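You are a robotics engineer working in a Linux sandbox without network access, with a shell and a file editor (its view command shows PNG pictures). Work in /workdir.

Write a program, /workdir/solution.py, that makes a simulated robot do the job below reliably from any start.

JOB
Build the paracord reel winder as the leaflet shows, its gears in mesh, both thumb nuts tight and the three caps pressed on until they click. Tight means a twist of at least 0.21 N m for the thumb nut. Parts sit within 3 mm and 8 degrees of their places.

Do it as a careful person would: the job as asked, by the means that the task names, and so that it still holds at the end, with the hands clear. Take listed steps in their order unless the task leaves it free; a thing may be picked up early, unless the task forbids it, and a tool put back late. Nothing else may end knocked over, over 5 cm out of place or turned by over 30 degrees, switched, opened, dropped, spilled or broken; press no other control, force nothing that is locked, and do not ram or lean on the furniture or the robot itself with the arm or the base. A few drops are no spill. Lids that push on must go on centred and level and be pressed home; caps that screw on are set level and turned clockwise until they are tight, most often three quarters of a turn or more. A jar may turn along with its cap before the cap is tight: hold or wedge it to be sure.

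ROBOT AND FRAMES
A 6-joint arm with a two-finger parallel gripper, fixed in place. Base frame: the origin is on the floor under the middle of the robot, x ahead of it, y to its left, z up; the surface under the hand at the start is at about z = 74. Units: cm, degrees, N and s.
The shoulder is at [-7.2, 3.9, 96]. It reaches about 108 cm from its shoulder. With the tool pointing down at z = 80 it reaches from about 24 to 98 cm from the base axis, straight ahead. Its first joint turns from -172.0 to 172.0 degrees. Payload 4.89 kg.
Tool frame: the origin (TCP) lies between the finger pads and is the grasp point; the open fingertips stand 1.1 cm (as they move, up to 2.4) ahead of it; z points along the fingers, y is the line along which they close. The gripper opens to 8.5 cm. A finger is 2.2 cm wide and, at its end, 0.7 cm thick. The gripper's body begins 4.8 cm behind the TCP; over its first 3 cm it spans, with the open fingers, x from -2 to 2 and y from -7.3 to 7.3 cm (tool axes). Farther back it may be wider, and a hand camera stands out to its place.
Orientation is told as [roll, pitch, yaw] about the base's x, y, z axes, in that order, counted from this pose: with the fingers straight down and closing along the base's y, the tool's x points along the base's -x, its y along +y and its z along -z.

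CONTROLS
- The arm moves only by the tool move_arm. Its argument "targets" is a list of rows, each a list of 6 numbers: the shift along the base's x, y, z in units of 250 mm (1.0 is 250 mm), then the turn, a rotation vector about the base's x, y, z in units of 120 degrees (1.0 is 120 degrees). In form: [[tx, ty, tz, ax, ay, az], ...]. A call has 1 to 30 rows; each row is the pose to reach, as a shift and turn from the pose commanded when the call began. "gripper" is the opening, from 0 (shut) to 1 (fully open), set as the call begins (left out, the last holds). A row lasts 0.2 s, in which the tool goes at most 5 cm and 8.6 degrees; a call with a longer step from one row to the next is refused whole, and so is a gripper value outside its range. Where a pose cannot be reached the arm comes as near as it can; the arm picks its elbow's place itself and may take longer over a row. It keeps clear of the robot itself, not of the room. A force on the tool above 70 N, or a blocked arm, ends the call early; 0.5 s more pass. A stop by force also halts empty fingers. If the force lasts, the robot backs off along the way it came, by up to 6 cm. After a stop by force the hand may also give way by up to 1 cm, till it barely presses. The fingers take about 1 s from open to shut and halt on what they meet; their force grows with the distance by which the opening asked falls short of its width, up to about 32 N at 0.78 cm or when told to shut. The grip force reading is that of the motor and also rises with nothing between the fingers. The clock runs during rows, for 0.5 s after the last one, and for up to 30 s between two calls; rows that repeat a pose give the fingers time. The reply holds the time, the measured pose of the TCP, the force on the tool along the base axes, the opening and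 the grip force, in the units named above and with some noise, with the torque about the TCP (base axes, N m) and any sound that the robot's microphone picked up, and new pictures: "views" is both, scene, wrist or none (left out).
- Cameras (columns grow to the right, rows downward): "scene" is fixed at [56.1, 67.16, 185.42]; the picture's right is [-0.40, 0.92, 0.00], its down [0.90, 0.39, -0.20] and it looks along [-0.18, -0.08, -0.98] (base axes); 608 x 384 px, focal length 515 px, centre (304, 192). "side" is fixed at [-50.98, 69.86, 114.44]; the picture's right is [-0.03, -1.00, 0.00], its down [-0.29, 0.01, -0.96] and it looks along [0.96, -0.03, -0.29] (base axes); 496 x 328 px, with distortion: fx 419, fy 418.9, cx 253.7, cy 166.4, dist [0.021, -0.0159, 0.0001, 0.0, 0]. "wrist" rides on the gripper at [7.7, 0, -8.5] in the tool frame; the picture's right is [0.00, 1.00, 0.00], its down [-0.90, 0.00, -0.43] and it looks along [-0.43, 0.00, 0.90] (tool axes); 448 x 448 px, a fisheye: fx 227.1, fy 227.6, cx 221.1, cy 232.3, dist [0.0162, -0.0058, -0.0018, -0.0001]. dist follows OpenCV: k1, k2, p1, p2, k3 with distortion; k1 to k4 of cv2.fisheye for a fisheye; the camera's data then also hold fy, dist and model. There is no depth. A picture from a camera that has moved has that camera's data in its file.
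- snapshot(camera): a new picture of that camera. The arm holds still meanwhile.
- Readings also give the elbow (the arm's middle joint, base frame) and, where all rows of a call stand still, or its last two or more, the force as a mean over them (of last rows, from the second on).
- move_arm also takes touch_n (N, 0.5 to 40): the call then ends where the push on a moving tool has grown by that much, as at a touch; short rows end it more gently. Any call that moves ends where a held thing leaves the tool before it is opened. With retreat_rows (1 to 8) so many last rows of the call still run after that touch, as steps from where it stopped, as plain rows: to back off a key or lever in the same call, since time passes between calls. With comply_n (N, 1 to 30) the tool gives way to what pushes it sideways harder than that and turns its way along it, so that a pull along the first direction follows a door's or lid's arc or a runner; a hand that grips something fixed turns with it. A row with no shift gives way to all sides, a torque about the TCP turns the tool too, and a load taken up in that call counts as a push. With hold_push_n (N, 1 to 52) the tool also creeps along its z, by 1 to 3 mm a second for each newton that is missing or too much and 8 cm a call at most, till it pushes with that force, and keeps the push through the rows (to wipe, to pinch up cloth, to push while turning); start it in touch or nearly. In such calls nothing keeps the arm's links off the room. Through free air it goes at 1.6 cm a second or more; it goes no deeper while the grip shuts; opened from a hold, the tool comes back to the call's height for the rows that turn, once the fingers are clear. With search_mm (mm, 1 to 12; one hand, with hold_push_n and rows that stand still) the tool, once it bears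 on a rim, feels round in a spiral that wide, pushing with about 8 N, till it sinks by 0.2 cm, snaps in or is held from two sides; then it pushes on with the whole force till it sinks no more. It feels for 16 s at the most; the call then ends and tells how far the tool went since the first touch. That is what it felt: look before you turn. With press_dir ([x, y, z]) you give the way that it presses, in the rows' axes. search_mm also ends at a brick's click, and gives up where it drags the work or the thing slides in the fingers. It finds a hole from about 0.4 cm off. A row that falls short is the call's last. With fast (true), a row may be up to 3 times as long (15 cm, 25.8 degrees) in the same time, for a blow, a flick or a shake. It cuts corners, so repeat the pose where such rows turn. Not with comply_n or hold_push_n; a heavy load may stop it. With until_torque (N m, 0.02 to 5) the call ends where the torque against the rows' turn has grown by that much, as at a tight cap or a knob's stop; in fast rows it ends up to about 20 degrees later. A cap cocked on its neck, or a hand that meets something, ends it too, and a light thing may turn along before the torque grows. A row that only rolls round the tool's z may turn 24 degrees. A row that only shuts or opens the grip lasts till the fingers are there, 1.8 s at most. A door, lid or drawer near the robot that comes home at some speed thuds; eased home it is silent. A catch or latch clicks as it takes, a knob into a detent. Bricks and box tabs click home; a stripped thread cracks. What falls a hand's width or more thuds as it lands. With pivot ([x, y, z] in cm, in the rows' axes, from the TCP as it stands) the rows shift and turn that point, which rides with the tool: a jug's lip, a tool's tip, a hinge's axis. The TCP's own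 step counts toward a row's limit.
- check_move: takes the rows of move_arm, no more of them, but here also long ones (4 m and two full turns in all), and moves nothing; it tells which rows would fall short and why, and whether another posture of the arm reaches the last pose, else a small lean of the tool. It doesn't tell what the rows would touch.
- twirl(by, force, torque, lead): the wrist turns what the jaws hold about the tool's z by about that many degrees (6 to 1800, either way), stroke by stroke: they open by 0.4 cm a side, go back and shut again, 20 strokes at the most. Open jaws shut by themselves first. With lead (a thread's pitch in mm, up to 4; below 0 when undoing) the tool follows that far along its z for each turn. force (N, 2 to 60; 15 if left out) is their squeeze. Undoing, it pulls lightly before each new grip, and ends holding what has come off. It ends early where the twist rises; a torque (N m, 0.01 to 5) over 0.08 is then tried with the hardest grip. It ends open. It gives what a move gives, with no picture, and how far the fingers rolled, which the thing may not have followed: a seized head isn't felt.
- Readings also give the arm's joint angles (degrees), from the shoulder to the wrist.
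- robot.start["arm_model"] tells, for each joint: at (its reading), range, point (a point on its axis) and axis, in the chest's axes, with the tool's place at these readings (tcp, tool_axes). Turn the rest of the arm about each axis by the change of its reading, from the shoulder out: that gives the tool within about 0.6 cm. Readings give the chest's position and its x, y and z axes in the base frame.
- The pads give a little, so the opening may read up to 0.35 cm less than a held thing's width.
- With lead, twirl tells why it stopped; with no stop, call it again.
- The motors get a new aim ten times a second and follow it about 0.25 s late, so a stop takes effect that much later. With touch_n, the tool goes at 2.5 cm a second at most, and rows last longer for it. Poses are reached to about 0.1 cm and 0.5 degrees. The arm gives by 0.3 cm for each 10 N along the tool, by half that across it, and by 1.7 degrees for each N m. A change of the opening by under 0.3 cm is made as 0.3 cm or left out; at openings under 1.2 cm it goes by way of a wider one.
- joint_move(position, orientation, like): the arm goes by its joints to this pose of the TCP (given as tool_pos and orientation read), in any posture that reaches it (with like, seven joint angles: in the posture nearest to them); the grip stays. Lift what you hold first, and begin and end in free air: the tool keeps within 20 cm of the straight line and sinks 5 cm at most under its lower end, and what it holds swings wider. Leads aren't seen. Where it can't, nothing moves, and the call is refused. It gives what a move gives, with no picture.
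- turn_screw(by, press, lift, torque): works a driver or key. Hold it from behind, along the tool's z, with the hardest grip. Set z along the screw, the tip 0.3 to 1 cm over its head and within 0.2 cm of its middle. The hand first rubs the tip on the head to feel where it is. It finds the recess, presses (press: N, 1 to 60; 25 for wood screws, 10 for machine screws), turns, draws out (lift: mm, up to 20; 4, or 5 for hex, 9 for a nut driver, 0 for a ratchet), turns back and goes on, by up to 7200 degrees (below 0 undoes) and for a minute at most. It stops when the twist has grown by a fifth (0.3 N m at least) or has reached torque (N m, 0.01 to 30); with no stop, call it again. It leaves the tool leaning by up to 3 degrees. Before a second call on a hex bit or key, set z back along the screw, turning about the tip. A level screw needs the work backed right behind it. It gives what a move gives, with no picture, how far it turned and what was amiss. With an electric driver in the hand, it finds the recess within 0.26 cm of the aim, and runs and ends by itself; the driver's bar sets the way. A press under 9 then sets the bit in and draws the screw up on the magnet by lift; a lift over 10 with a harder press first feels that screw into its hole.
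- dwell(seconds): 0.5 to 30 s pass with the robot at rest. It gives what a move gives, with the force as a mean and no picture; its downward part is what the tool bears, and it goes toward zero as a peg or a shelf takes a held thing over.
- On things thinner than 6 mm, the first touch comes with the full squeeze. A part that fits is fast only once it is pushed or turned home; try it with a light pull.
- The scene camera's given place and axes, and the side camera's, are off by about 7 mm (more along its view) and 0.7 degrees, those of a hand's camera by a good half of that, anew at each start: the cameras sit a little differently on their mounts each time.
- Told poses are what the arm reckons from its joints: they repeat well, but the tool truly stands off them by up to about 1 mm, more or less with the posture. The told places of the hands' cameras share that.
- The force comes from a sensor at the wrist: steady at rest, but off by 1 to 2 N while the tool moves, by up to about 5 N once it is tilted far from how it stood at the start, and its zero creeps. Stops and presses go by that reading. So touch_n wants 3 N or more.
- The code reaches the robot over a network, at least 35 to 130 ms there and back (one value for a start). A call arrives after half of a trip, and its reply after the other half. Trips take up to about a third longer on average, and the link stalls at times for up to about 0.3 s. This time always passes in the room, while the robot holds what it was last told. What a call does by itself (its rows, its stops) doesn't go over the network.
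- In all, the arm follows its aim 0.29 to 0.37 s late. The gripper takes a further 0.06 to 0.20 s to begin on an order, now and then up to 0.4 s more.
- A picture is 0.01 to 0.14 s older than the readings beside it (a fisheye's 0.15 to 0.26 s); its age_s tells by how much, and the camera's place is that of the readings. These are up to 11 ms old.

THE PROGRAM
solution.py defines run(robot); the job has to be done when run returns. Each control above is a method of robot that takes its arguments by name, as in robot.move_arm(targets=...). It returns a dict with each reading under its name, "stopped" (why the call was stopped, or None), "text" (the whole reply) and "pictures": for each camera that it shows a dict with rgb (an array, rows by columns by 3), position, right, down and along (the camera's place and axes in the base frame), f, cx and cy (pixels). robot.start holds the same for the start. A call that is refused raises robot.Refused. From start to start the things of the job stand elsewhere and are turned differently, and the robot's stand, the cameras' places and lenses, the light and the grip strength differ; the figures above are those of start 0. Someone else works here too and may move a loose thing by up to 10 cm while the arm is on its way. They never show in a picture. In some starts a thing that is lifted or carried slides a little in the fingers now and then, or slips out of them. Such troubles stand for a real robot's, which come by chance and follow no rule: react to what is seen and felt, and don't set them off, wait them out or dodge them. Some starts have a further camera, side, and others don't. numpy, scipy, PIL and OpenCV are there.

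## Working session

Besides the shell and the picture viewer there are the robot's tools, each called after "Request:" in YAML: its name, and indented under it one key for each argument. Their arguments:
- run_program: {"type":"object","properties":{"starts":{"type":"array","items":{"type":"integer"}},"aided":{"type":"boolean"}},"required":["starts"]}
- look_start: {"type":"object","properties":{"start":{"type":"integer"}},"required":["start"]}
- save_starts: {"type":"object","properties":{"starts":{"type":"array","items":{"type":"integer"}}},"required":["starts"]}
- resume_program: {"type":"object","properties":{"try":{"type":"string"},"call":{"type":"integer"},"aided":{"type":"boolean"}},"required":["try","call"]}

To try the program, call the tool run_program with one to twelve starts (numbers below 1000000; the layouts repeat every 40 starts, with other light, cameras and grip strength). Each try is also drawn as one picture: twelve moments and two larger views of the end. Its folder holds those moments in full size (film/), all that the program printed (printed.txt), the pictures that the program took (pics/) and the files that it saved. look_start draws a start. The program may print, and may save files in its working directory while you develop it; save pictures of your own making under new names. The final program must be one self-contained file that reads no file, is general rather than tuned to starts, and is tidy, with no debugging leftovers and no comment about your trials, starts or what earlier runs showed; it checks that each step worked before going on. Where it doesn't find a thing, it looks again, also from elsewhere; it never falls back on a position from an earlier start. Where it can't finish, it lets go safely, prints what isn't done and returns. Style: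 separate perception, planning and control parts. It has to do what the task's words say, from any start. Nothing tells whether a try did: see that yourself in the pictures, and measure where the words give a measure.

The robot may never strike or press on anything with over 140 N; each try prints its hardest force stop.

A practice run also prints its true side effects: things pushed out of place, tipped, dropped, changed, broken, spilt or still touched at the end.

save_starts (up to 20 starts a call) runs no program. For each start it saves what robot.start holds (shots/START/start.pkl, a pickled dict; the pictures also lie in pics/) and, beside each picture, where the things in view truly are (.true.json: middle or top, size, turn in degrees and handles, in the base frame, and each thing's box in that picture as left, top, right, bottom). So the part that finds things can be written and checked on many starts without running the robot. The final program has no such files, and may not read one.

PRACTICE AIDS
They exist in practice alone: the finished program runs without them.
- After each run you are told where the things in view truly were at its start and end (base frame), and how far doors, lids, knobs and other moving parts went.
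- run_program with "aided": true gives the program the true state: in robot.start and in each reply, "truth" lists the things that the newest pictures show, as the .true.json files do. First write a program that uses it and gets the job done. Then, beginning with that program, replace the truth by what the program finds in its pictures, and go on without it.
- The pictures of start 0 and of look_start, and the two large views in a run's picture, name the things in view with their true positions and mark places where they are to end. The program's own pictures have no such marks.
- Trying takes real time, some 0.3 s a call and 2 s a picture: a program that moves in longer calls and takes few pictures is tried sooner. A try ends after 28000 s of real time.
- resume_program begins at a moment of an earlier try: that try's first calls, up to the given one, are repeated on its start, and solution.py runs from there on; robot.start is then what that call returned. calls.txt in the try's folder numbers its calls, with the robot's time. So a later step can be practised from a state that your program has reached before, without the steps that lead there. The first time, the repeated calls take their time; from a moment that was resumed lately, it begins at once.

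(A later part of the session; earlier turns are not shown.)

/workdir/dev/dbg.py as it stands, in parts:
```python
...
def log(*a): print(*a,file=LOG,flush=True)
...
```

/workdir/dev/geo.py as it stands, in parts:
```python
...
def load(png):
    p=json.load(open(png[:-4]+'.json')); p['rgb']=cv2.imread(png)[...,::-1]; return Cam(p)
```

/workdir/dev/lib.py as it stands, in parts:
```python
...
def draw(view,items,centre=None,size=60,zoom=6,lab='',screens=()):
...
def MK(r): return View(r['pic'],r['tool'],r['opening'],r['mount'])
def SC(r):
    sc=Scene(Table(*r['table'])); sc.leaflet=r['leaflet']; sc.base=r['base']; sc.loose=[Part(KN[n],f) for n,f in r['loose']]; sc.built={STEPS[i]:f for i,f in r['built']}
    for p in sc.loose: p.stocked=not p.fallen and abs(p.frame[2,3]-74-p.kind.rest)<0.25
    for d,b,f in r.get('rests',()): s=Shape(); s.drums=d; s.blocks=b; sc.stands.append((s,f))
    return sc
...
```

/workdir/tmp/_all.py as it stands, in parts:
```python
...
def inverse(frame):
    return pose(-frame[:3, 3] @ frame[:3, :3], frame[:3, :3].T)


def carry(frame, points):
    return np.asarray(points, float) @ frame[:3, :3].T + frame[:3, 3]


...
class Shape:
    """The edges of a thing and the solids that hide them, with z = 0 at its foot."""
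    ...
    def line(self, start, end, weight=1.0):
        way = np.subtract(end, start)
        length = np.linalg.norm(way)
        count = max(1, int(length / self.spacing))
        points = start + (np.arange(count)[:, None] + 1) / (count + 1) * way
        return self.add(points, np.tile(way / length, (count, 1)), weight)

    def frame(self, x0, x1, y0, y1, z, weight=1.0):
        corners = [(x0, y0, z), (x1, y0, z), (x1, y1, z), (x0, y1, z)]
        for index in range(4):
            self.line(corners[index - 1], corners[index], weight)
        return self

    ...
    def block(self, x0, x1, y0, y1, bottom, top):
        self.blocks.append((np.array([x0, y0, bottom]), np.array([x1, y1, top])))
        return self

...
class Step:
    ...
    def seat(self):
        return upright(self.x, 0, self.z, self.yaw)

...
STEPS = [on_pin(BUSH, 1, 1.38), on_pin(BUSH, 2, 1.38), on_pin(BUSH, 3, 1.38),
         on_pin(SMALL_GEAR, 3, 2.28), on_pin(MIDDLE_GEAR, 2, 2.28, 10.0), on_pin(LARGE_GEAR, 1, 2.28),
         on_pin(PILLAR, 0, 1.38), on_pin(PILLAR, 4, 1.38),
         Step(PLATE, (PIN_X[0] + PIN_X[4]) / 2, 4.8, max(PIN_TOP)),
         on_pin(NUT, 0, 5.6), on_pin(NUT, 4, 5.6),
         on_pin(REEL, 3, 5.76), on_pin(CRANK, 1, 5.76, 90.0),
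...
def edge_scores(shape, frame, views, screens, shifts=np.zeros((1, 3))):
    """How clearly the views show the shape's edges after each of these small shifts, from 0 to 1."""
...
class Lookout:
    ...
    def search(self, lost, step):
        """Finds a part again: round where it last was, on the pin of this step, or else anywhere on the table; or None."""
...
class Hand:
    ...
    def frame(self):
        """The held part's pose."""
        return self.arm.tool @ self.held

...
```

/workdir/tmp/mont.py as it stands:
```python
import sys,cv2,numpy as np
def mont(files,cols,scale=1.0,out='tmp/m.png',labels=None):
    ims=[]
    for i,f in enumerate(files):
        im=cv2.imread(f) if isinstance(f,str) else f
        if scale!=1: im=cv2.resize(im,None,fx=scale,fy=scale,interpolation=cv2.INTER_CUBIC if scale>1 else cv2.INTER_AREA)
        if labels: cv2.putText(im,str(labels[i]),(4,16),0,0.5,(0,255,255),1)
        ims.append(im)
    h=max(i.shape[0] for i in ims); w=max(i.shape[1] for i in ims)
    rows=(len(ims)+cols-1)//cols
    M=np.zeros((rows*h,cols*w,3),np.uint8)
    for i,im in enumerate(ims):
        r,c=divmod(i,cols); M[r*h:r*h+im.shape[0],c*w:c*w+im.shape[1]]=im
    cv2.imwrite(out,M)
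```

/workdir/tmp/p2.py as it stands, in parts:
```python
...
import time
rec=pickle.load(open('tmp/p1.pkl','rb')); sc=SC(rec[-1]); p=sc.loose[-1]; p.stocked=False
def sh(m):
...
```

Request:
run_program:
  starts: [129,131,70,45,96,87,3,59]

```text
start 129: the program ran to its end; ended at 2423 s after 824 calls; force stops 0; side effects: none; picture: runs/042_start129/film.png
truly, at the start (base frame, cm): winder base middle [63.7, 58.1, 79.4], turned -40.0 degrees; shaft bush middle [38.0, 63.3, 74.4], turned -9.0 degrees; large gear middle [47.4, 77.2, 76.3], turned 54.0 degrees; shaft bush middle [28.4, 64.3, 74.4], turned 144.0 degrees; middle gear middle [33.8, 86.9, 75.2], turned 163.0 degrees; shaft bush middle [37.7, 69.8, 74.4], turned 103.0 degrees; small gear middle [27.3, 71.7, 76.3], turned -52.0 degrees; pillar middle [20.6, 73.4, 75.7], turned -86.0 degrees; pillar middle [42.8, 67.1, 75.7], turned -93.0 degrees; bridge plate middle [49.7, 52.5, 75.6], turned -42.0 degrees; crank middle [67.3, 40.1, 76.0], turned 140.0 degrees; winder reel middle [76.0, 35.6, 76.0], turned -17.0 degrees; cord guide middle [95.5, 50.9, 78.9], turned -46.0 degrees; shaft cap middle [58.8, 35.6, 74.7], turned -73.0 degrees; shaft cap middle [75.0, 24.6, 74.7], turned 176.0 degrees; shaft cap middle [79.0, 45.1, 74.7], turned 28.0 degrees
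truly, at the end (base frame, cm): winder base middle [63.7, 58.1, 79.4], turned -40.0 degrees; shaft bush middle [66.0, 56.1, 75.8], turned -4.0 degrees; large gear middle [58.1, 62.8, 78.6], turned 50.0 degrees; shaft bush middle [62.6, 59.1, 75.8], turned 144.0 degrees; middle gear middle [62.6, 59.1, 77.5], turned 170.0 degrees; shaft bush middle [58.2, 62.8, 75.8], turned 102.0 degrees; small gear middle [66.0, 56.1, 78.6], turned -42.0 degrees; pillar middle [53.9, 66.4, 77.1], turned -86.0 degrees; pillar middle [70.9, 51.9, 77.1], turned -93.0 degrees; bridge plate middle [62.4, 59.2, 79.2], turned -40.0 degrees; crank middle [57.0, 61.5, 81.7], turned 50.0 degrees; winder reel middle [66.1, 56.2, 81.8], turned -41.0 degrees; cord guide middle [95.5, 50.9, 78.9], turned -46.0 degrees; shaft cap middle [57.1, 50.0, 74.7], turned 32.0 degrees; shaft cap middle [75.0, 24.6, 74.7], turned 176.0 degrees; shaft cap middle [79.0, 45.1, 74.7], turned 28.0 degrees
Stopped because the fingers did not get down round the cap. Not fitted: cap, cap, cap, cord guide.
grip 23.2 done 13 sim 2423 real 2249 calls 824 X; bridge0; X; thumb149; set_down; thumb90; set_down; thumb0; X; thumb0; rub_round; X; reel14; set_down; reel0; X; crank0; X; cap0; fingers did not close on cap#558; cap0; fingers did not close on cap#584; cap0; fingers did not close on cap#612; cap0; cap does not click on#636; cap180; fingers did not close on cap#663; cap180; fingers did not close on cap#683; cap180; fingers did not close on cap#703; cap180; push; cap0; fingers did not close on cap#739; cap0; fingers did not close on cap#757; cap180; fingers did not close on cap#777; cap168; fingers did not close on cap#794; cap3; fingers did not get down round cap#822; fingers did not get down round cap#822

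start 131: the program ran to its end; ended at 2571 s after 847 calls; force stops 0; side effects: none; picture: runs/042_start131/film.png
truly, at the start (base frame, cm): winder base middle [46.8, 54.4, 79.4], turned -45.0 degrees; shaft bush middle [28.9, 58.5, 74.4], turned -50.0 degrees; large gear middle [35.7, 92.7, 76.3], turned -127.0 degrees; shaft bush middle [18.9, 57.7, 74.4], turned 81.0 degrees; middle gear middle [27.5, 87.4, 75.2], turned -87.0 degrees; shaft bush middle [10.1, 72.7, 74.4], turned 173.0 degrees; small gear middle [22.5, 62.7, 76.3], turned -164.0 degrees; pillar middle [12.8, 57.8, 75.7], turned -52.0 degrees; pillar middle [25.7, 74.6, 75.7], turned 149.0 degrees; bridge plate middle [32.8, 45.6, 75.6], turned -47.0 degrees; crank middle [50.9, 61.7, 76.0], turned -42.0 degrees; winder reel middle [57.7, 16.3, 76.0], turned -116.0 degrees; cord guide middle [60.2, 36.9, 78.9], turned -39.0 degrees; shaft cap middle [47.6, 42.4, 74.7], turned -38.0 degrees; shaft cap middle [51.6, 33.7, 74.7], turned -47.0 degrees; shaft cap middle [39.4, 49.5, 74.7], turned -91.0 degrees
truly, at the end (base frame, cm): winder base middle [46.8, 54.4, 79.4], turned -45.0 degrees; shaft bush middle [48.9, 52.3, 75.8], turned -37.0 degrees; large gear middle [41.6, 59.7, 78.6], turned -135.0 degrees; shaft bush middle [41.6, 59.6, 75.8], turned 84.0 degrees; middle gear middle [45.7, 55.6, 77.5], turned -95.0 degrees; shaft bush middle [45.6, 55.6, 75.8], turned 175.0 degrees; small gear middle [48.8, 52.3, 78.6], turned -134.0 degrees; pillar middle [37.7, 63.6, 77.1], turned -47.0 degrees; pillar middle [53.5, 47.7, 77.1], turned 154.0 degrees; bridge plate middle [45.6, 55.6, 79.2], turned -45.0 degrees; crank middle [40.4, 58.5, 81.8], turned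 45.0 degrees; winder reel middle [48.8, 52.3, 81.8], turned -44.0 degrees; cord guide middle [60.2, 36.9, 78.9], turned -37.0 degrees; shaft cap middle [48.8, 52.2, 85.0], turned -3.0 degrees; shaft cap middle [41.6, 59.6, 82.1], turned -43.0 degrees; shaft cap middle [45.7, 55.5, 80.7], turned -41.0 degrees
Stopped because the hand cannot get at the cord guide. Not fitted: cord guide.
grip 20.7 done 16 sim 2571 real 2596 calls 847 X; bridge16; set_down; bridge0; X; thumb0; part has slipped#248; thumb180; push; thumb180; set_down; thumb180; part has slipped#308; thumb180; set_down; thumb90; set_down; thumb0; rub_round; X; thumb0; rub_round; X; reel12; set_down; reel0; X; crank0; push; crank0; cap0; X; cap0; press_cap; X; cap0; X; cap0; X; cord88; hand cannot get at cord guide#843

start 70: the program ran to its end; ended at 3133 s after 910 calls; force stops 0; side effects: none; picture: runs/042_start70/film.png
truly, at the start (base frame, cm): winder base middle [40.6, 56.1, 79.4], turned -37.0 degrees; shaft bush middle [3.8, 72.1, 74.4], turned 74.0 degrees; large gear middle [23.4, 70.8, 76.3], turned -42.0 degrees; shaft bush middle [24.2, 54.1, 74.4], turned 54.0 degrees; middle gear middle [15.5, 78.1, 75.2], turned -138.0 degrees; shaft bush middle [21.6, 60.3, 74.4], turned 155.0 degrees; small gear middle [28.6, 94.9, 76.3], turned 140.0 degrees; pillar middle [-3.3, 71.3, 75.7], turned -170.0 degrees; pillar middle [15.8, 59.9, 75.7], turned 118.0 degrees; bridge plate middle [27.0, 40.4, 75.6], turned -37.0 degrees; crank middle [51.7, 13.9, 76.0], turned 72.0 degrees; winder reel middle [59.0, 35.7, 76.0], turned 128.0 degrees; cord guide middle [70.6, 41.5, 78.9], turned -38.0 degrees; shaft cap middle [33.8, 46.9, 74.7], turned 45.0 degrees; shaft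 cap middle [49.0, 36.7, 74.7], turned 115.0 degrees; shaft cap middle [38.0, 41.3, 74.7], turned 34.0 degrees
truly, at the end (base frame, cm): winder base middle [40.6, 56.1, 79.4], turned -37.0 degrees; shaft bush middle [34.7, 60.6, 75.8], turned 76.0 degrees; large gear middle [34.7, 60.6, 78.6], turned -37.0 degrees; shaft bush middle [39.3, 57.1, 75.8], turned 57.0 degrees; middle gear middle [39.3, 57.1, 77.5], turned -147.0 degrees; shaft bush middle [43.0, 54.3, 75.8], turned 153.0 degrees; small gear middle [43.0, 54.3, 78.6], turned 143.0 degrees; pillar middle [30.3, 64.0, 77.1], turned -167.0 degrees; pillar middle [48.1, 50.4, 77.1], turned 122.0 degrees; bridge plate middle [39.2, 57.2, 79.2], turned -37.0 degrees; crank middle [33.7, 59.3, 81.8], turned 53.0 degrees; winder reel middle [43.0, 54.3, 81.8], turned 143.0 degrees; cord guide middle [70.6, 41.5, 78.9], turned -32.0 degrees; shaft cap middle [34.7, 60.5, 82.1], turned 49.0 degrees; shaft cap middle [39.3, 57.1, 80.7], turned -172.0 degrees; shaft cap middle [42.9, 54.3, 84.7], turned 163.0 degrees
Stopped because a cord guide is not to be found. Not fitted: cord guide.
grip 34.1 done 16 sim 3132 real 3814 calls 910 pillar0; X; bridge0; feel_round; X; thumb0; X; thumb180; set_down; thumb90; set_down; thumb0; X; reel0; X; crank0; X; cap0; X; cap0; X; cap180; set_down; cap90; set_down; cap0; X; NOTFOUND; NOTFOUND; a cord guide is not to be found#908

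start 45: the program ran to its end; ended at 2053 s after 660 calls; force stops 0; side effects: wind reel on the floor; picture: runs/042_start45/film.png
truly, at the start (base frame, cm): winder base middle [50.4, 66.8, 79.4], turned -54.0 degrees; shaft bush middle [39.7, 95.0, 74.4], turned -119.0 degrees; large gear middle [20.1, 72.2, 76.3], turned 58.0 degrees; shaft bush middle [26.1, 62.1, 74.4], turned 37.0 degrees; middle gear middle [11.8, 82.1, 75.2], turned 114.0 degrees; shaft bush middle [29.1, 71.1, 74.4], turned 68.0 degrees; small gear middle [34.3, 64.5, 76.3], turned -147.0 degrees; pillar middle [20.4, 96.4, 75.7], turned 46.0 degrees; pillar middle [43.2, 60.2, 75.7], turned 165.0 degrees; bridge plate middle [37.9, 49.2, 75.6], turned -46.0 degrees; crank middle [30.5, 82.8, 76.0], turned -175.0 degrees; winder reel middle [55.3, 44.1, 76.0], turned 146.0 degrees; cord guide middle [78.6, 44.1, 78.9], turned -26.0 degrees; shaft cap middle [61.9, 30.8, 74.7], turned -91.0 degrees; shaft cap middle [76.8, 59.3, 74.7], turned -124.0 degrees; shaft cap middle [88.4, 59.4, 74.7], turned 113.0 degrees
truly, at the end (base frame, cm): winder base middle [50.4, 66.8, 79.4], turned -54.0 degrees; shaft bush middle [52.1, 64.4, 75.8], turned -113.0 degrees; large gear middle [46.1, 72.8, 78.6], turned 36.0 degrees; shaft bush middle [49.5, 68.1, 75.8], turned 33.0 degrees; middle gear middle [49.5, 68.1, 77.5], turned 116.0 degrees; shaft bush middle [46.1, 72.8, 75.8], turned 64.0 degrees; small gear middle [52.2, 64.5, 78.6], turned -143.0 degrees; pillar middle [56.0, 59.3, 77.1], turned 42.0 degrees; pillar middle [42.7, 77.3, 77.1], turned 162.0 degrees; bridge plate middle [49.4, 68.2, 79.2], turned -54.0 degrees; crank middle [30.5, 82.8,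 76.0], turned -175.0 degrees; winder reel middle [27.8, 5.5, 3.1], turned -63.0 degrees; cord guide middle [78.6, 44.1, 78.9], turned -26.0 degrees; shaft cap middle [61.9, 30.8, 74.7], turned -91.0 degrees; shaft cap middle [76.8, 59.3, 74.7], turned -124.0 degrees; shaft cap middle [88.4, 59.4, 74.7], turned 113.0 degrees
Stopped because a reel is not to be found. Not fitted: reel, crank, cap, cap, cap, cord guide.
grip 36.6 done 11 sim 2053 real 2551 calls 660 middle gear has slid in fingers#100; set_down; middle0; X; bridge0; X; thumb0; X; thumb180; set_down; thumb180; set_down; thumb90; part has slipped#385; thumb90; part has slipped#405; thumb90; set_down; thumb0; X; NOTFOUND; NOTFOUND; a reel is not to be found#658

start 96: the program ran to its end; ended at 1821 s after 540 calls; force stops 0; side effects: none; picture: runs/042_start96/film.png
truly, at the start (base frame, cm): winder base middle [48.1, 58.8, 79.4], turned -41.0 degrees; shaft bush middle [16.3, 63.5, 74.4], turned 108.0 degrees; large gear middle [32.9, 55.7, 76.3], turned -172.0 degrees; shaft bush middle [33.6, 88.2, 74.4], turned -41.0 degrees; middle gear middle [24.9, 73.4, 75.2], turned -152.0 degrees; shaft bush middle [27.6, 62.0, 74.4], turned 142.0 degrees; small gear middle [6.5, 75.4, 76.3], turned 79.0 degrees; pillar middle [19.7, 82.5, 75.7], turned -80.0 degrees; pillar middle [40.7, 90.0, 75.7], turned -64.0 degrees; bridge plate middle [31.0, 43.2, 75.6], turned -39.0 degrees; crank middle [44.4, 48.7, 76.0], turned -53.0 degrees; winder reel middle [54.6, 36.2, 76.0], turned -33.0 degrees; cord guide middle [77.3, 39.0, 78.9], turned -68.0 degrees; shaft cap middle [44.5, 31.3, 74.7], turned -11.0 degrees; shaft cap middle [79.1, 51.2, 74.7], turned -40.0 degrees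; shaft cap middle [43.8, 40.3, 74.7], turned 57.0 degrees
truly, at the end (base frame, cm): winder base middle [48.1, 58.8, 79.4], turned -41.0 degrees; shaft bush middle [46.9, 59.8, 75.8], turned 107.0 degrees; large gear middle [42.5, 63.6, 78.6], turned -131.0 degrees; shaft bush middle [50.4, 56.8, 75.8], turned -29.0 degrees; middle gear middle [46.9, 59.8, 77.5], turned -150.0 degrees; shaft bush middle [42.5, 63.5, 75.8], turned 148.0 degrees; small gear middle [50.3, 56.8, 78.6], turned 49.0 degrees; pillar middle [38.3, 67.2, 77.1], turned -81.0 degrees; pillar middle [55.2, 52.6, 77.1], turned -34.0 degrees; bridge plate middle [46.8, 59.8, 79.2], turned -41.0 degrees; crank middle [45.4, 49.7, 76.0], turned -31.0 degrees; winder reel middle [54.6, 36.1, 76.0], turned -34.0 degrees; cord guide middle [77.3, 39.0, 78.9], turned -68.0 degrees; shaft cap middle [44.5, 31.3, 74.7], turned -11.0 degrees; shaft cap middle [79.1, 51.2, 74.7], turned -40.0 degrees; shaft cap middle [43.8, 40.3, 74.7], turned 57.0 degrees
Stopped because a thumb nut is not to be found. Not fitted: thumb nut, reel, crank, cap, cap, cap, cord guide.
grip 21.3 done 10 sim 1821 real 1889 calls 540 bush has slid in fingers#44; set_down; bush0; fingers did not close on bush#68; bush0; X; bridge0; crank0; X; NOTFOUND; rub_round; NOTFOUND; a thumb nut is not to be found#538

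start 87: the program ran to its end; ended at 2991 s after 931 calls; force stops 0; side effects: wind cap on the floor; picture: runs/042_start87/film.png
truly, at the start (base frame, cm): winder base middle [49.6, 68.0, 79.4], turned -51.0 degrees; shaft bush middle [32.6, 79.0, 74.4], turned 125.0 degrees; large gear middle [18.8, 97.2, 76.3], turned -4.0 degrees; shaft bush middle [32.0, 72.5, 74.4], turned 83.0 degrees; middle gear middle [22.9, 85.7, 75.2], turned -57.0 degrees; shaft bush middle [39.1, 92.5, 74.4], turned 170.0 degrees; small gear middle [9.5, 83.2, 76.3], turned 15.0 degrees; pillar middle [16.2, 80.9, 75.7], turned 17.0 degrees; pillar middle [25.2, 76.1, 75.7], turned -11.0 degrees; bridge plate middle [38.9, 53.1, 75.6], turned -35.0 degrees; crank middle [57.7, 47.1, 76.0], turned -157.0 degrees; winder reel middle [64.5, 40.4, 76.0], turned 124.0 degrees; cord guide middle [74.2, 45.2, 78.9], turned -46.0 degrees; shaft cap middle [84.1, 43.2, 74.7], turned -158.0 degrees; shaft cap middle [67.5, 56.5, 74.7], turned 59.0 degrees; shaft cap middle [68.9, 35.5, 74.7], turned 125.0 degrees
truly, at the end (base frame, cm): winder base middle [49.6, 67.9, 79.4], turned -51.0 degrees; shaft bush middle [45.0, 73.7, 75.8], turned 124.0 degrees; large gear middle [44.9, 73.7, 78.6], turned 39.0 degrees; shaft bush middle [48.6, 69.1, 75.8], turned 82.0 degrees; middle gear middle [48.6, 69.2, 77.5], turned -61.0 degrees; shaft bush middle [51.4, 65.6, 75.8], turned 169.0 degrees; small gear middle [51.4, 65.6, 78.6], turned 38.0 degrees; pillar middle [41.4, 78.1, 77.1], turned 15.0 degrees; pillar middle [55.6, 60.6, 77.1], turned -12.0 degrees; bridge plate middle [48.4, 69.3, 79.2], turned -51.0 degrees; crank middle [43.6, 72.7, 81.8],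 turned 39.0 degrees; winder reel middle [51.4, 65.6, 81.8], turned 35.0 degrees; cord guide middle [74.2, 45.2, 78.9], turned -46.0 degrees; shaft cap middle [48.6, 69.2, 80.7], turned -159.0 degrees; shaft cap middle [44.9, 73.7, 82.1], turned -119.0 degrees; shaft cap middle [-10.7, -25.9, 1.2], turned 41.0 degrees
Stopped because a cap is not to be found. Not fitted: cap, cord guide.
grip 43.2 done 15 sim 2991 real 2906 calls 931 X; bridge0; part has slipped#179; bridge0; bridge plate has slid in fingers#199; set_down; bridge0; fingers did not get down round bridge pl#221; bridge0; X; thumb90; set_down; thumb90; set_down; thumb0; X; thumb0; X; set_down; reel0; X; crank24; push; crank44; set_down; crank0; X; cap180; set_down; cap180; set_down; cap90; set_down; cap0; X; NOTFOUND; NOTFOUND; a cap is not to be found#929

start 3: the program ran to its end; ended at 1888 s after 663 calls; force stops 0; side effects: none; picture: runs/042_start3/film.png
truly, at the start (base frame, cm): winder base middle [72.0, 12.8, 79.4], turned -90.0 degrees; shaft bush middle [82.2, 49.3, 74.4], turned -126.0 degrees; large gear middle [73.0, 36.5, 76.3], turned -90.0 degrees; shaft bush middle [73.1, 48.7, 74.4], turned 166.0 degrees; middle gear middle [62.7, 36.1, 75.2], turned 98.0 degrees; shaft bush middle [74.9, 54.7, 74.4], turned -56.0 degrees; small gear middle [57.8, 44.9, 76.3], turned 154.0 degrees; pillar middle [82.6, 44.8, 75.7], turned 5.0 degrees; pillar middle [56.8, 51.5, 75.7], turned -149.0 degrees; bridge plate middle [55.4, 21.6, 75.6], turned -92.0 degrees; crank middle [61.1, -14.8, 76.0], turned 174.0 degrees; winder reel middle [72.6, -8.7, 76.0], turned -59.0 degrees; cord guide middle [86.0, -16.0, 78.9], turned -99.0 degrees; shaft cap middle [62.7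, 20.6, 74.7], turned -20.0 degrees; shaft cap middle [67.0, -26.5, 74.7], turned 173.0 degrees; shaft cap middle [62.2, -9.3, 74.7], turned -138.0 degrees
truly, at the end (base frame, cm): winder base middle [72.0, 12.8, 79.4], turned -90.0 degrees; shaft bush middle [72.0, 9.8, 75.8], turned -130.0 degrees; large gear middle [71.9, 20.1, 78.6], turned -91.0 degrees; shaft bush middle [71.9, 20.1, 75.8], turned 165.0 degrees; middle gear middle [72.0, 14.3, 77.5], turned 100.0 degrees; shaft bush middle [71.9, 14.3, 75.8], turned -56.0 degrees; small gear middle [72.0, 9.8, 78.6], turned 175.0 degrees; pillar middle [72.0, 3.3, 77.1], turned 4.0 degrees; pillar middle [71.9, 25.7, 77.1], turned -149.0 degrees; bridge plate middle [72.0, 14.5, 79.2], turned -90.0 degrees; crank middle [70.3, 20.1, 81.8], turned -1.0 degrees; winder reel middle [72.0, 9.8, 81.8], turned -91.0 degrees; cord guide middle [72.0, -0.6, 78.8], turned -90.0 degrees; shaft cap middle [72.0, 20.1, 82.1], turned -20.0 degrees; shaft cap middle [72.0, 9.8, 84.7], turned 176.0 degrees; shaft cap middle [72.0, 14.4, 80.9], turned -129.0 degrees
grip 37.4 done 17 sim 1888 real 1614 calls 663 part has slipped#99; middle0; X; bridge0; X; thumb0; X; thumb0; X; reel0; X; crank90; push; crank90; set_down; crank0; X; cap0; X; cap0; X; cap0; X; cord0

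start 59: the program ran to its end; ended at 2420 s after 825 calls; force stops 0; side effects: none; picture: runs/042_start59/film.png
truly, at the start (base frame, cm): winder base middle [45.6, 62.2, 79.4], turned -44.0 degrees; shaft bush middle [9.8, 85.6, 74.4], turned 43.0 degrees; large gear middle [29.4, 78.6, 76.3], turned -59.0 degrees; shaft bush middle [26.0, 60.2, 74.4], turned -164.0 degrees; middle gear middle [12.6, 73.9, 75.2], turned 87.0 degrees; shaft bush middle [16.5, 80.1, 74.4], turned 102.0 degrees; small gear middle [0.3, 73.7, 76.3], turned -82.0 degrees; pillar middle [20.1, 86.4, 75.7], turned -91.0 degrees; pillar middle [22.3, 66.9, 75.7], turned 32.0 degrees; bridge plate middle [27.2, 48.5, 75.6], turned -42.0 degrees; crank middle [43.5, 50.1, 76.0], turned -134.0 degrees; winder reel middle [57.7, 42.7, 76.0], turned -94.0 degrees; cord guide middle [69.8, 34.1, 78.9], turned -56.0 degrees; shaft cap middle [50.6, 23.0, 74.7], turned 60.0 degrees; shaft cap middle [73.0, 45.2, 74.7], turned 59.0 degrees; shaft cap middle [58.1, 31.4, 74.7], turned -61.0 degrees
truly, at the end (base frame, cm): winder base middle [45.6, 62.2, 79.4], turned -44.0 degrees; shaft bush middle [40.2, 67.3, 75.8], turned 39.0 degrees; large gear middle [40.3, 67.3, 78.6], turned -43.0 degrees; shaft bush middle [47.8, 60.2, 75.8], turned -168.0 degrees; middle gear middle [44.5, 63.3, 77.5], turned 86.0 degrees; shaft bush middle [44.5, 63.3, 75.8], turned 98.0 degrees; small gear middle [47.7, 60.2, 78.6], turned -43.0 degrees; pillar middle [36.2, 71.2, 77.1], turned -95.0 degrees; pillar middle [52.5, 55.7, 77.1], turned 29.0 degrees; bridge plate middle [44.3, 63.4, 79.2], turned -44.0 degrees; crank middle [39.2, 66.1, 81.8], turned 47.0 degrees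; winder reel middle [47.7, 60.2, 81.8], turned -134.0 degrees; cord guide middle [55.4, 53.0, 78.8], turned 142.0 degrees; shaft cap middle [40.3, 67.3, 82.1], turned 58.0 degrees; shaft cap middle [47.8, 60.2, 84.7], turned 38.0 degrees; shaft cap middle [44.5, 63.3, 80.7], turned -155.0 degrees
grip 20.9 done 17 sim 2420 real 2322 calls 825 fingers did not close on bush#73; bush0; X; bridge8; set_down; bridge0; X; thumb180; crank0; set_down; thumb90; set_down; thumb0; rub_round; X; thumb180; set_down; thumb180; set_down; thumb90; set_down; thumb0; rub_round; X; reel0; X; crank90; set_down; crank0; X; cap0; X; cap0; X; cap0; cap has slid in fingers#727; set_down; cap0; X; cord93; set_down; cord93
```

```bash
cd /workdir
grep -n -A8 "INJECT cap" runs/042_start3/log.txt | grep -v "find_fallen\|find_propped" | cut -c1-170 | head -24; echo; awk '/INJECT cap/{f=1} f' runs/042_start129/log.txt | grep -v "truth\|fit_held\|refit_base\|recognise" | cut -c1-185 | head -30
```

```text
264:   INJECT cap [-7.79 -9.25  2.  ]
265-  ! hover drop #526
266-   get_free  -> None t1494 #529 F-0.4 w3.40  
270-   recognise  -> (115.03,cap[62.65 20.56 74.04]/-0.0) t1522 #540 F0.0 w8.50  
271-   search (cap[62.72 20.56 76.04]/0.0,cap@-7.4) -> cap[62.65 20.56 74.04]/-0.0 t1522 #540 F0.0 w8.50  
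272-   plan_move  -> (cap[62.65 20.56 74.04]/-0.0,G[c0.0 lean0 yaw30 o4.4],R[c0.0 [71.97 20.1  81.4 ]/-0.1],True)  
--
290:   INJECT cap [-1.58  0.02 12.76]
291-  ! hover drop #565
292-   get_free  -> None t1594 #568 F0.2 w3.40  
293-   find_on_pin  -> (176.21,cap[71.95 14.37 80.3 ]/-90.2)  
297-   recognise  -> (11.04,cap[55.61 14.24 77.13]/-88.9/t104) t1646 #588 F0.0 w8.50  (28s)
298-   search (cap[71.99 14.35 86.8 ]/0.0,cap@-1.6) -> cap[71.95 14.37 80.3 ]/-90.2 t1646 #588 F0.0 w8.50  (42s)
--
304:   INJECT cap [37.37 -4.56  5.49]
305-  ! hover drop #597
306-   get_free  -> None t1682 #600 F-0.0 w3.40  
310-   recognise  -> (127.34,cap[ 69.74 -25.23  74.04]/-0.0) t1719 #612 F0.0 w8.50  (37s)
311-   search (cap[ 67.31 -24.58  79.54]/0.0,cap@3.0) -> cap[ 69.74 -25.23  74.04]/-0.0 t1719 #612 F0.0 w8.50  (43s)
312-   plan_move  -> (cap[ 69.74 -25.23  74.04]/-0.0,G[c2.5 lean20 yaw-60 o4.4],R[c0.0 [71.96  9.8  84.05]/-0.2],True)  

   INJECT cap [-6.1  -1.48 11.79]
  ! hover drop #527
   get_free  -> None t1480 #530 F-0.3 w3.39  
   find_on_pin  -> (54.71,cap[58.4  62.93 81.42]/-40.3)  
   find_fallen  -> (14.90,cap[55.78 50.02 76.66]/0.0/flip)  
   find_fallen  -> (47.56,cap[55.71 49.66 76.66]/0.0/flip)  
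   find_propped  -> (33.57,cap[55.86 49.49 76.3 ]/-1.1/t163)  
   search (cap[58.06 60.9  85.85]/-0.5,cap@-7.4) -> cap[58.4  62.93 81.42]/-40.3 t1527 #549 F0.0 w8.46  (30s)
   plan_move  -> (cap[58.4  62.93 81.42]/-40.3,G[c0.0 lean0 yaw10 o4.4],R[c0.7 [58.05 62.84 81.42]/-40.3],True)  
   aim_at  -> False t1540 #551 F0.0 w4.41  
   plan_move  -> (cap[58.07 62.46 81.42]/-40.3,G[c0.0 lean0 yaw20 o4.4],R[c0.7 [58.05 62.84 81.42]/-40.3],True)  
   aim_at  -> True t1544 #553 F0.0 w4.41  
  ! take the fingers did not close on the cap #558
   find_on_pin  -> (55.68,cap[58.37 62.94 81.42]/-40.3)  
   find_fallen  -> (14.16,cap[55.79 50.12 76.66]/0.0/flip)  
   find_fallen  -> (47.39,cap[55.71 49.66 76.66]/0.0/flip)  
   find_propped  -> (30.23,cap[55.55 49.67 76.49]/0.2/t165)  
   search (cap[57.94 62.42 81.42]/-40.3,cap@-7.4) -> cap[58.37 62.94 81.42]/-40.3 t1602 #577 F0.0 w8.50  (31s)
   plan_move  -> (cap[58.37 62.94 81.42]/-40.3,G[c0.1 lean0 yaw80 o4.4],R[c0.7 [58.05 62.84 81.42]/-30.3],True)  
   aim_at  -> True t1611 #579 F0.0 w4.33  
  ! take the fingers did not close on the cap #584
   find_on_pin  -> (51.42,cap[58.17 63.12 81.42]/-40.3)  
   find_fallen  -> (13.03,cap[55.86 50.14 76.66]/-0.0/flip)  
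   find_fallen  -> (43.53,cap[55.73 49.65 76.66]/-0.0/flip)  
   find_propped  -> (27.28,cap[55.88 49.75 76.42]/0.2/t164)  
   search (cap[58.37 62.55 81.42]/-40.3,cap@-7.4) -> cap[58.17 63.12 81.42]/-40.3 t1670 #603 F0.0 w8.50  (36s)
   plan_move  -> (cap[58.17 63.12 81.42]/-40.3,G[c3.4 lean0 yaw50 o4.4],R[c4.1 [58.05 62.84 81.42]/-40.3],True)  
   aim_at  -> False t1684 #605 F0.0 w4.41  
   plan_move  -> (cap[57.77 62.89 81.42]/-40.3,G[c3.4 lean0 yaw50 o4.4],R[c4.1 [58.05 62.84 81.42]/-40.3],True)  
   aim_at  -> True t1687 #607 F0.0 w4.41  
```

```bash
cd /workdir && cat > tmp/q1.py <<'EOF'
exec(open('dev/lib.py').read())
import re
out=[]
for f in sorted(glob.glob('runs/0*/log.txt')):
    run=f.split('/')[1]
    if int(run[:3])<33: continue
    L=open(f).read().splitlines(); rec=None
    for i,l in enumerate(L):
        m=re.search(r'find_on_pin  -> \(([\d.]+),([a-z ]+)\[(.*?)\]',l)
        if not m: continue
        if rec is None: rec=pickle.load(open(f'runs/{run}/rec.pkl','rb'))
        n0=max(int(x) for ll in L[:i] for x in re.findall(r'#(\d+)',ll))
        rs=[r for r in rec if r['n']>n0 and r['caller']=='look_at'][:4]
        nxt=next((ll for ll in L[i:] if '  search (' in ll),''); st=re.search(r',([a-z ]+)@(-?[\d.]+)\)',nxt)
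        if not st: continue
        step=next(k for k,s in enumerate(STEPS) if s.kind.name==st[1] and abs(s.x-float(st[2]))<0.1)
        p=carry(inverse(rs[0]['base']),np.array(m[3].split(),float))-STEPS[step].seat[:3,3]
        if run=='042_start129' and sum(o[0]==run for o in out)>=3: continue
        out.append((run,step,float(m[1]),rs)); print(run[:3]+run[9:],m[2][:6],m[1][:-3],'%.2f %.2f'%(np.hypot(*p[:2]),p[2]),end=' | ')
pickle.dump(out,open('tmp/q1.pkl','wb'))
EOF
OMP_NUM_THREADS=1 python3 tmp/q1.py
```

```text
0331 pillar 82 0.02 0.00 | 0331 cord g 36 0.14 0.25 | 03359 thumb  156 0.04 0.00 | 03359 cap 146 0.01 0.00 | 0336 small  243 0.04 0.00 | 0336 middle 436 0.04 0.00 | 0337 small  225 0.13 0.00 | 0337 thumb  191 0.07 0.00 | 03491 bush 38 0.06 0.00 | 03496 bush 53 0.06 0.00 | 03496 thumb  155 0.05 0.00 | 039104 small  228 0.04 0.00 | 0393 small  243 0.04 0.00 | 03946 pillar 100 0.03 0.00 | 03964 pillar 124 0.05 0.25 | 03992 large  388 0.06 0.00 | 042129 thumb  187 0.08 0.50 | 042129 cap 54 0.36 0.00 | 042129 cap 55 0.33 0.00 | 042131 cap 159 0.07 0.00 | 042131 cap 109 0.09 0.50 | 0423 cap 176 0.03 0.25 | 0423 cord g 86 0.05 0.00 | 
```

```bash
cd /workdir && awk '/#636/{f=1} f' runs/042_start129/log.txt | grep -v "truth\|fit_held\|refit_base\|recognise\|aim_at" | cut -c1-165 | sed -n '1,12p'; cat > tmp/q2.py <<'EOF'
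exec(open('dev/lib.py').read())
rec=pickle.load(open('runs/042_start129/rec.pkl','rb'))
rs=[r for r in rec if 636<r['n']<660][-4:]
c=np.array([55.7,49.7,76.])
ims=[draw(MK(r),[],c,size=45,zoom=3,lab=str(r['n'])) for r in rs]
rec=pickle.load(open('runs/042_start96/rec.pkl','rb'))
L=open('runs/042_start96/log.txt').read().splitlines()
i=next(i for i,l in enumerate(L) if 'INJECT thumb' in l); print('\n'.join(l[:150] for l in L[i:i+14] if 'recognise' not in l))
cv2.imwrite('tmp/o.png',np.hstack(ims))
EOF
OMP_NUM_THREADS=1 python3 tmp/q2.py
```

```text
  ! press_cap the cap does not click on #636
   find_on_pin  -> (41.36,cap[58.22 63.08 81.92]/-40.3)  
   find_fallen  -> (15.47,cap[55.79 50.12 76.66]/-0.0/flip)  
   find_fallen  -> (47.45,cap[55.71 49.67 76.66]/0.0/flip)  
   find_propped  -> (31.34,cap[55.67 49.5  76.42]/1.3/t167)  
   search (cap[58.05 62.84 81.42]/-40.3,cap@-7.4) -> cap[55.71 49.67 76.66]/0.0/flip t1821 #656 F0.0 w8.50  (60s)
   plan_move  -> (cap[55.71 49.67 76.66]/0.0/flip,G[c5.7 lean-55 yaw160 o4.4],R[c12.3 [63.78 37.13 75.29]/-60.0/t90],False)  (60s)
  ! take the fingers did not close on the cap #663
   find_fallen  -> (17.80,cap[55.74 49.7  76.66]/-0.0/flip)  
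   find_fallen  -> (45.16,cap[55.76 49.69 76.66]/-0.0/flip)  
   find_propped  -> (30.45,cap[55.51 49.38 76.23]/9.5/t132)  
   search (cap[55.35 49.83 76.66]/0.0/flip,cap@-7.4) -> cap[55.76 49.69 76.66]/-0.0/flip t1892 #674 F0.0 w8.46  (53s)
   INJECT thumb nut [10.39 -0.35  8.68]
  ! hover drop #250
   get_free  -> None t735 #253 F0.0 w3.81  
   find_fallen  -> (2.49,thumb nut[55.94 39.22 75.49]/-0.0/flip)  
   find_fallen  -> (15.51,thumb nut[55.61 38.68 74.06]/-0.0)  
   find_propped  -> (10.00,thumb nut[55.69 38.81 74.23]/0.1/t5)  
   find_fallen  -> (2.79,thumb nut[40.82 39.28 75.47]/158.7/t90)  
   find_fallen  -> (15.99,thumb nut[37.98 39.55 76.67]/-39.2/t90)  
   find_propped  -> (16.17,thumb nut[37.79 39.69 76.03]/-34.0/t79)  
   find_fallen  -> (2.99,thumb nut[57.15 49.45 76.82]/125.0/t90)  
   find_fallen  -> (4.49,thumb nut[57.03 51.58 76.84]/-0.0/flip)  
   find_propped  -> (4.02,thumb nut[56.74 51.66 77.5 ]/-1.9/t162)  
```

View /workdir/tmp/o.png

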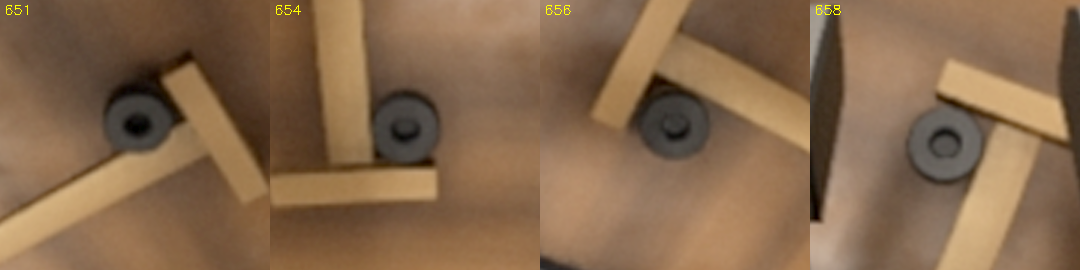

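```bash
cd /workdir && cat > tmp/q3.py <<'EOF'
exec(open('dev/lib.py').read())
rec=pickle.load(open('runs/042_start96/rec.pkl','rb'))
rs=[r for r in rec if 253<r['n']<266 and r['caller']=='look_at']; print([r['n'] for r in rs])
pickle.dump(rs,open('tmp/q3.pkl','wb'))
c=np.array([55.6,38.7,75.])
ims=[draw(MK(r),[],c,size=60,zoom=2.2,lab=str(r['n'])) for r in rs[1:5]]
cv2.imwrite('tmp/o.png',np.hstack(ims))
rec=pickle.load(open('runs/042_start129/rec.pkl','rb'))
pickle.dump([r for r in rec if 636<r['n']<=656][-4:],open('tmp/q2.pkl','wb'))
EOF
OMP_NUM_THREADS=1 python3 tmp/q3.py
```

```text
[255, 257, 259, 261, 264]
```

View /workdir/tmp/o.png

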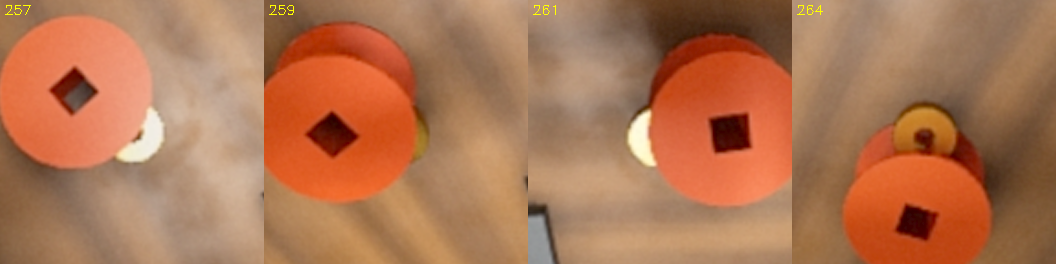

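```bash
cd /workdir && cat > tmp/q4.py <<'EOF'
exec(open('dev/lib.py').read())
def st(x0,x1,y,w,z1,z2):
    s=Shape(0.15).frame(x0,x1,-y,y,z1).frame(-x1,-x0,-y,y,z1).block(x0,x1,-y,y,-1.2,z1).block(-x1,-x0,-y,y,-1.2,z1).block(-x0,x0,-w,w,-1.2,z2)
    return s.line((-x0,w,z2),(x0,w,z2)).line((-x0,-w,z2),(x0,-w,z2))
for f in ('tmp/q2.pkl','tmp/p1.pkl'):
    rs=pickle.load(open(f,'rb'))[-4:]; sc=SC(rs[-1]); fr=sc.stands[0][1]; W=[MK(r) for r in rs]
    best=None
    for x0 in np.arange(6.0,8.1,0.3):
        cur=dict(x0=x0,x1=x0+1.2,y=3.0,w=0.75,z1=0.0,z2=-0.2)
        s=edge_scores(st(**cur),fr,W,())[0]
        if best is None or s>best[0]: best=s,cur
    s,cur=best
    for it in range(3):
        for k in cur:
            for d in np.arange(-0.5,0.51,0.05):
                t=dict(cur); t[k]+=d; s2=edge_scores(st(**t),fr,W,())[0]
                if s2>s+1e-4: s,bt=s2,t; best=s,t
            cur=best[1]
    print(f,'%.2f'%s,{k:round(float(v),2) for k,v in cur.items()})
EOF
OMP_NUM_THREADS=1 python3 tmp/q4.py
```

```text
tmp/q2.pkl 0.79 {'x0': 7.95, 'x1': 9.1, 'y': 3.0, 'w': 0.75, 'z1': -0.05, 'z2': -0.8}
tmp/p1.pkl 0.83 {'x0': 7.9, 'x1': 9.1, 'y': 2.95, 'w': 0.75, 'z1': 0.0, 'z2': -0.7}
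```

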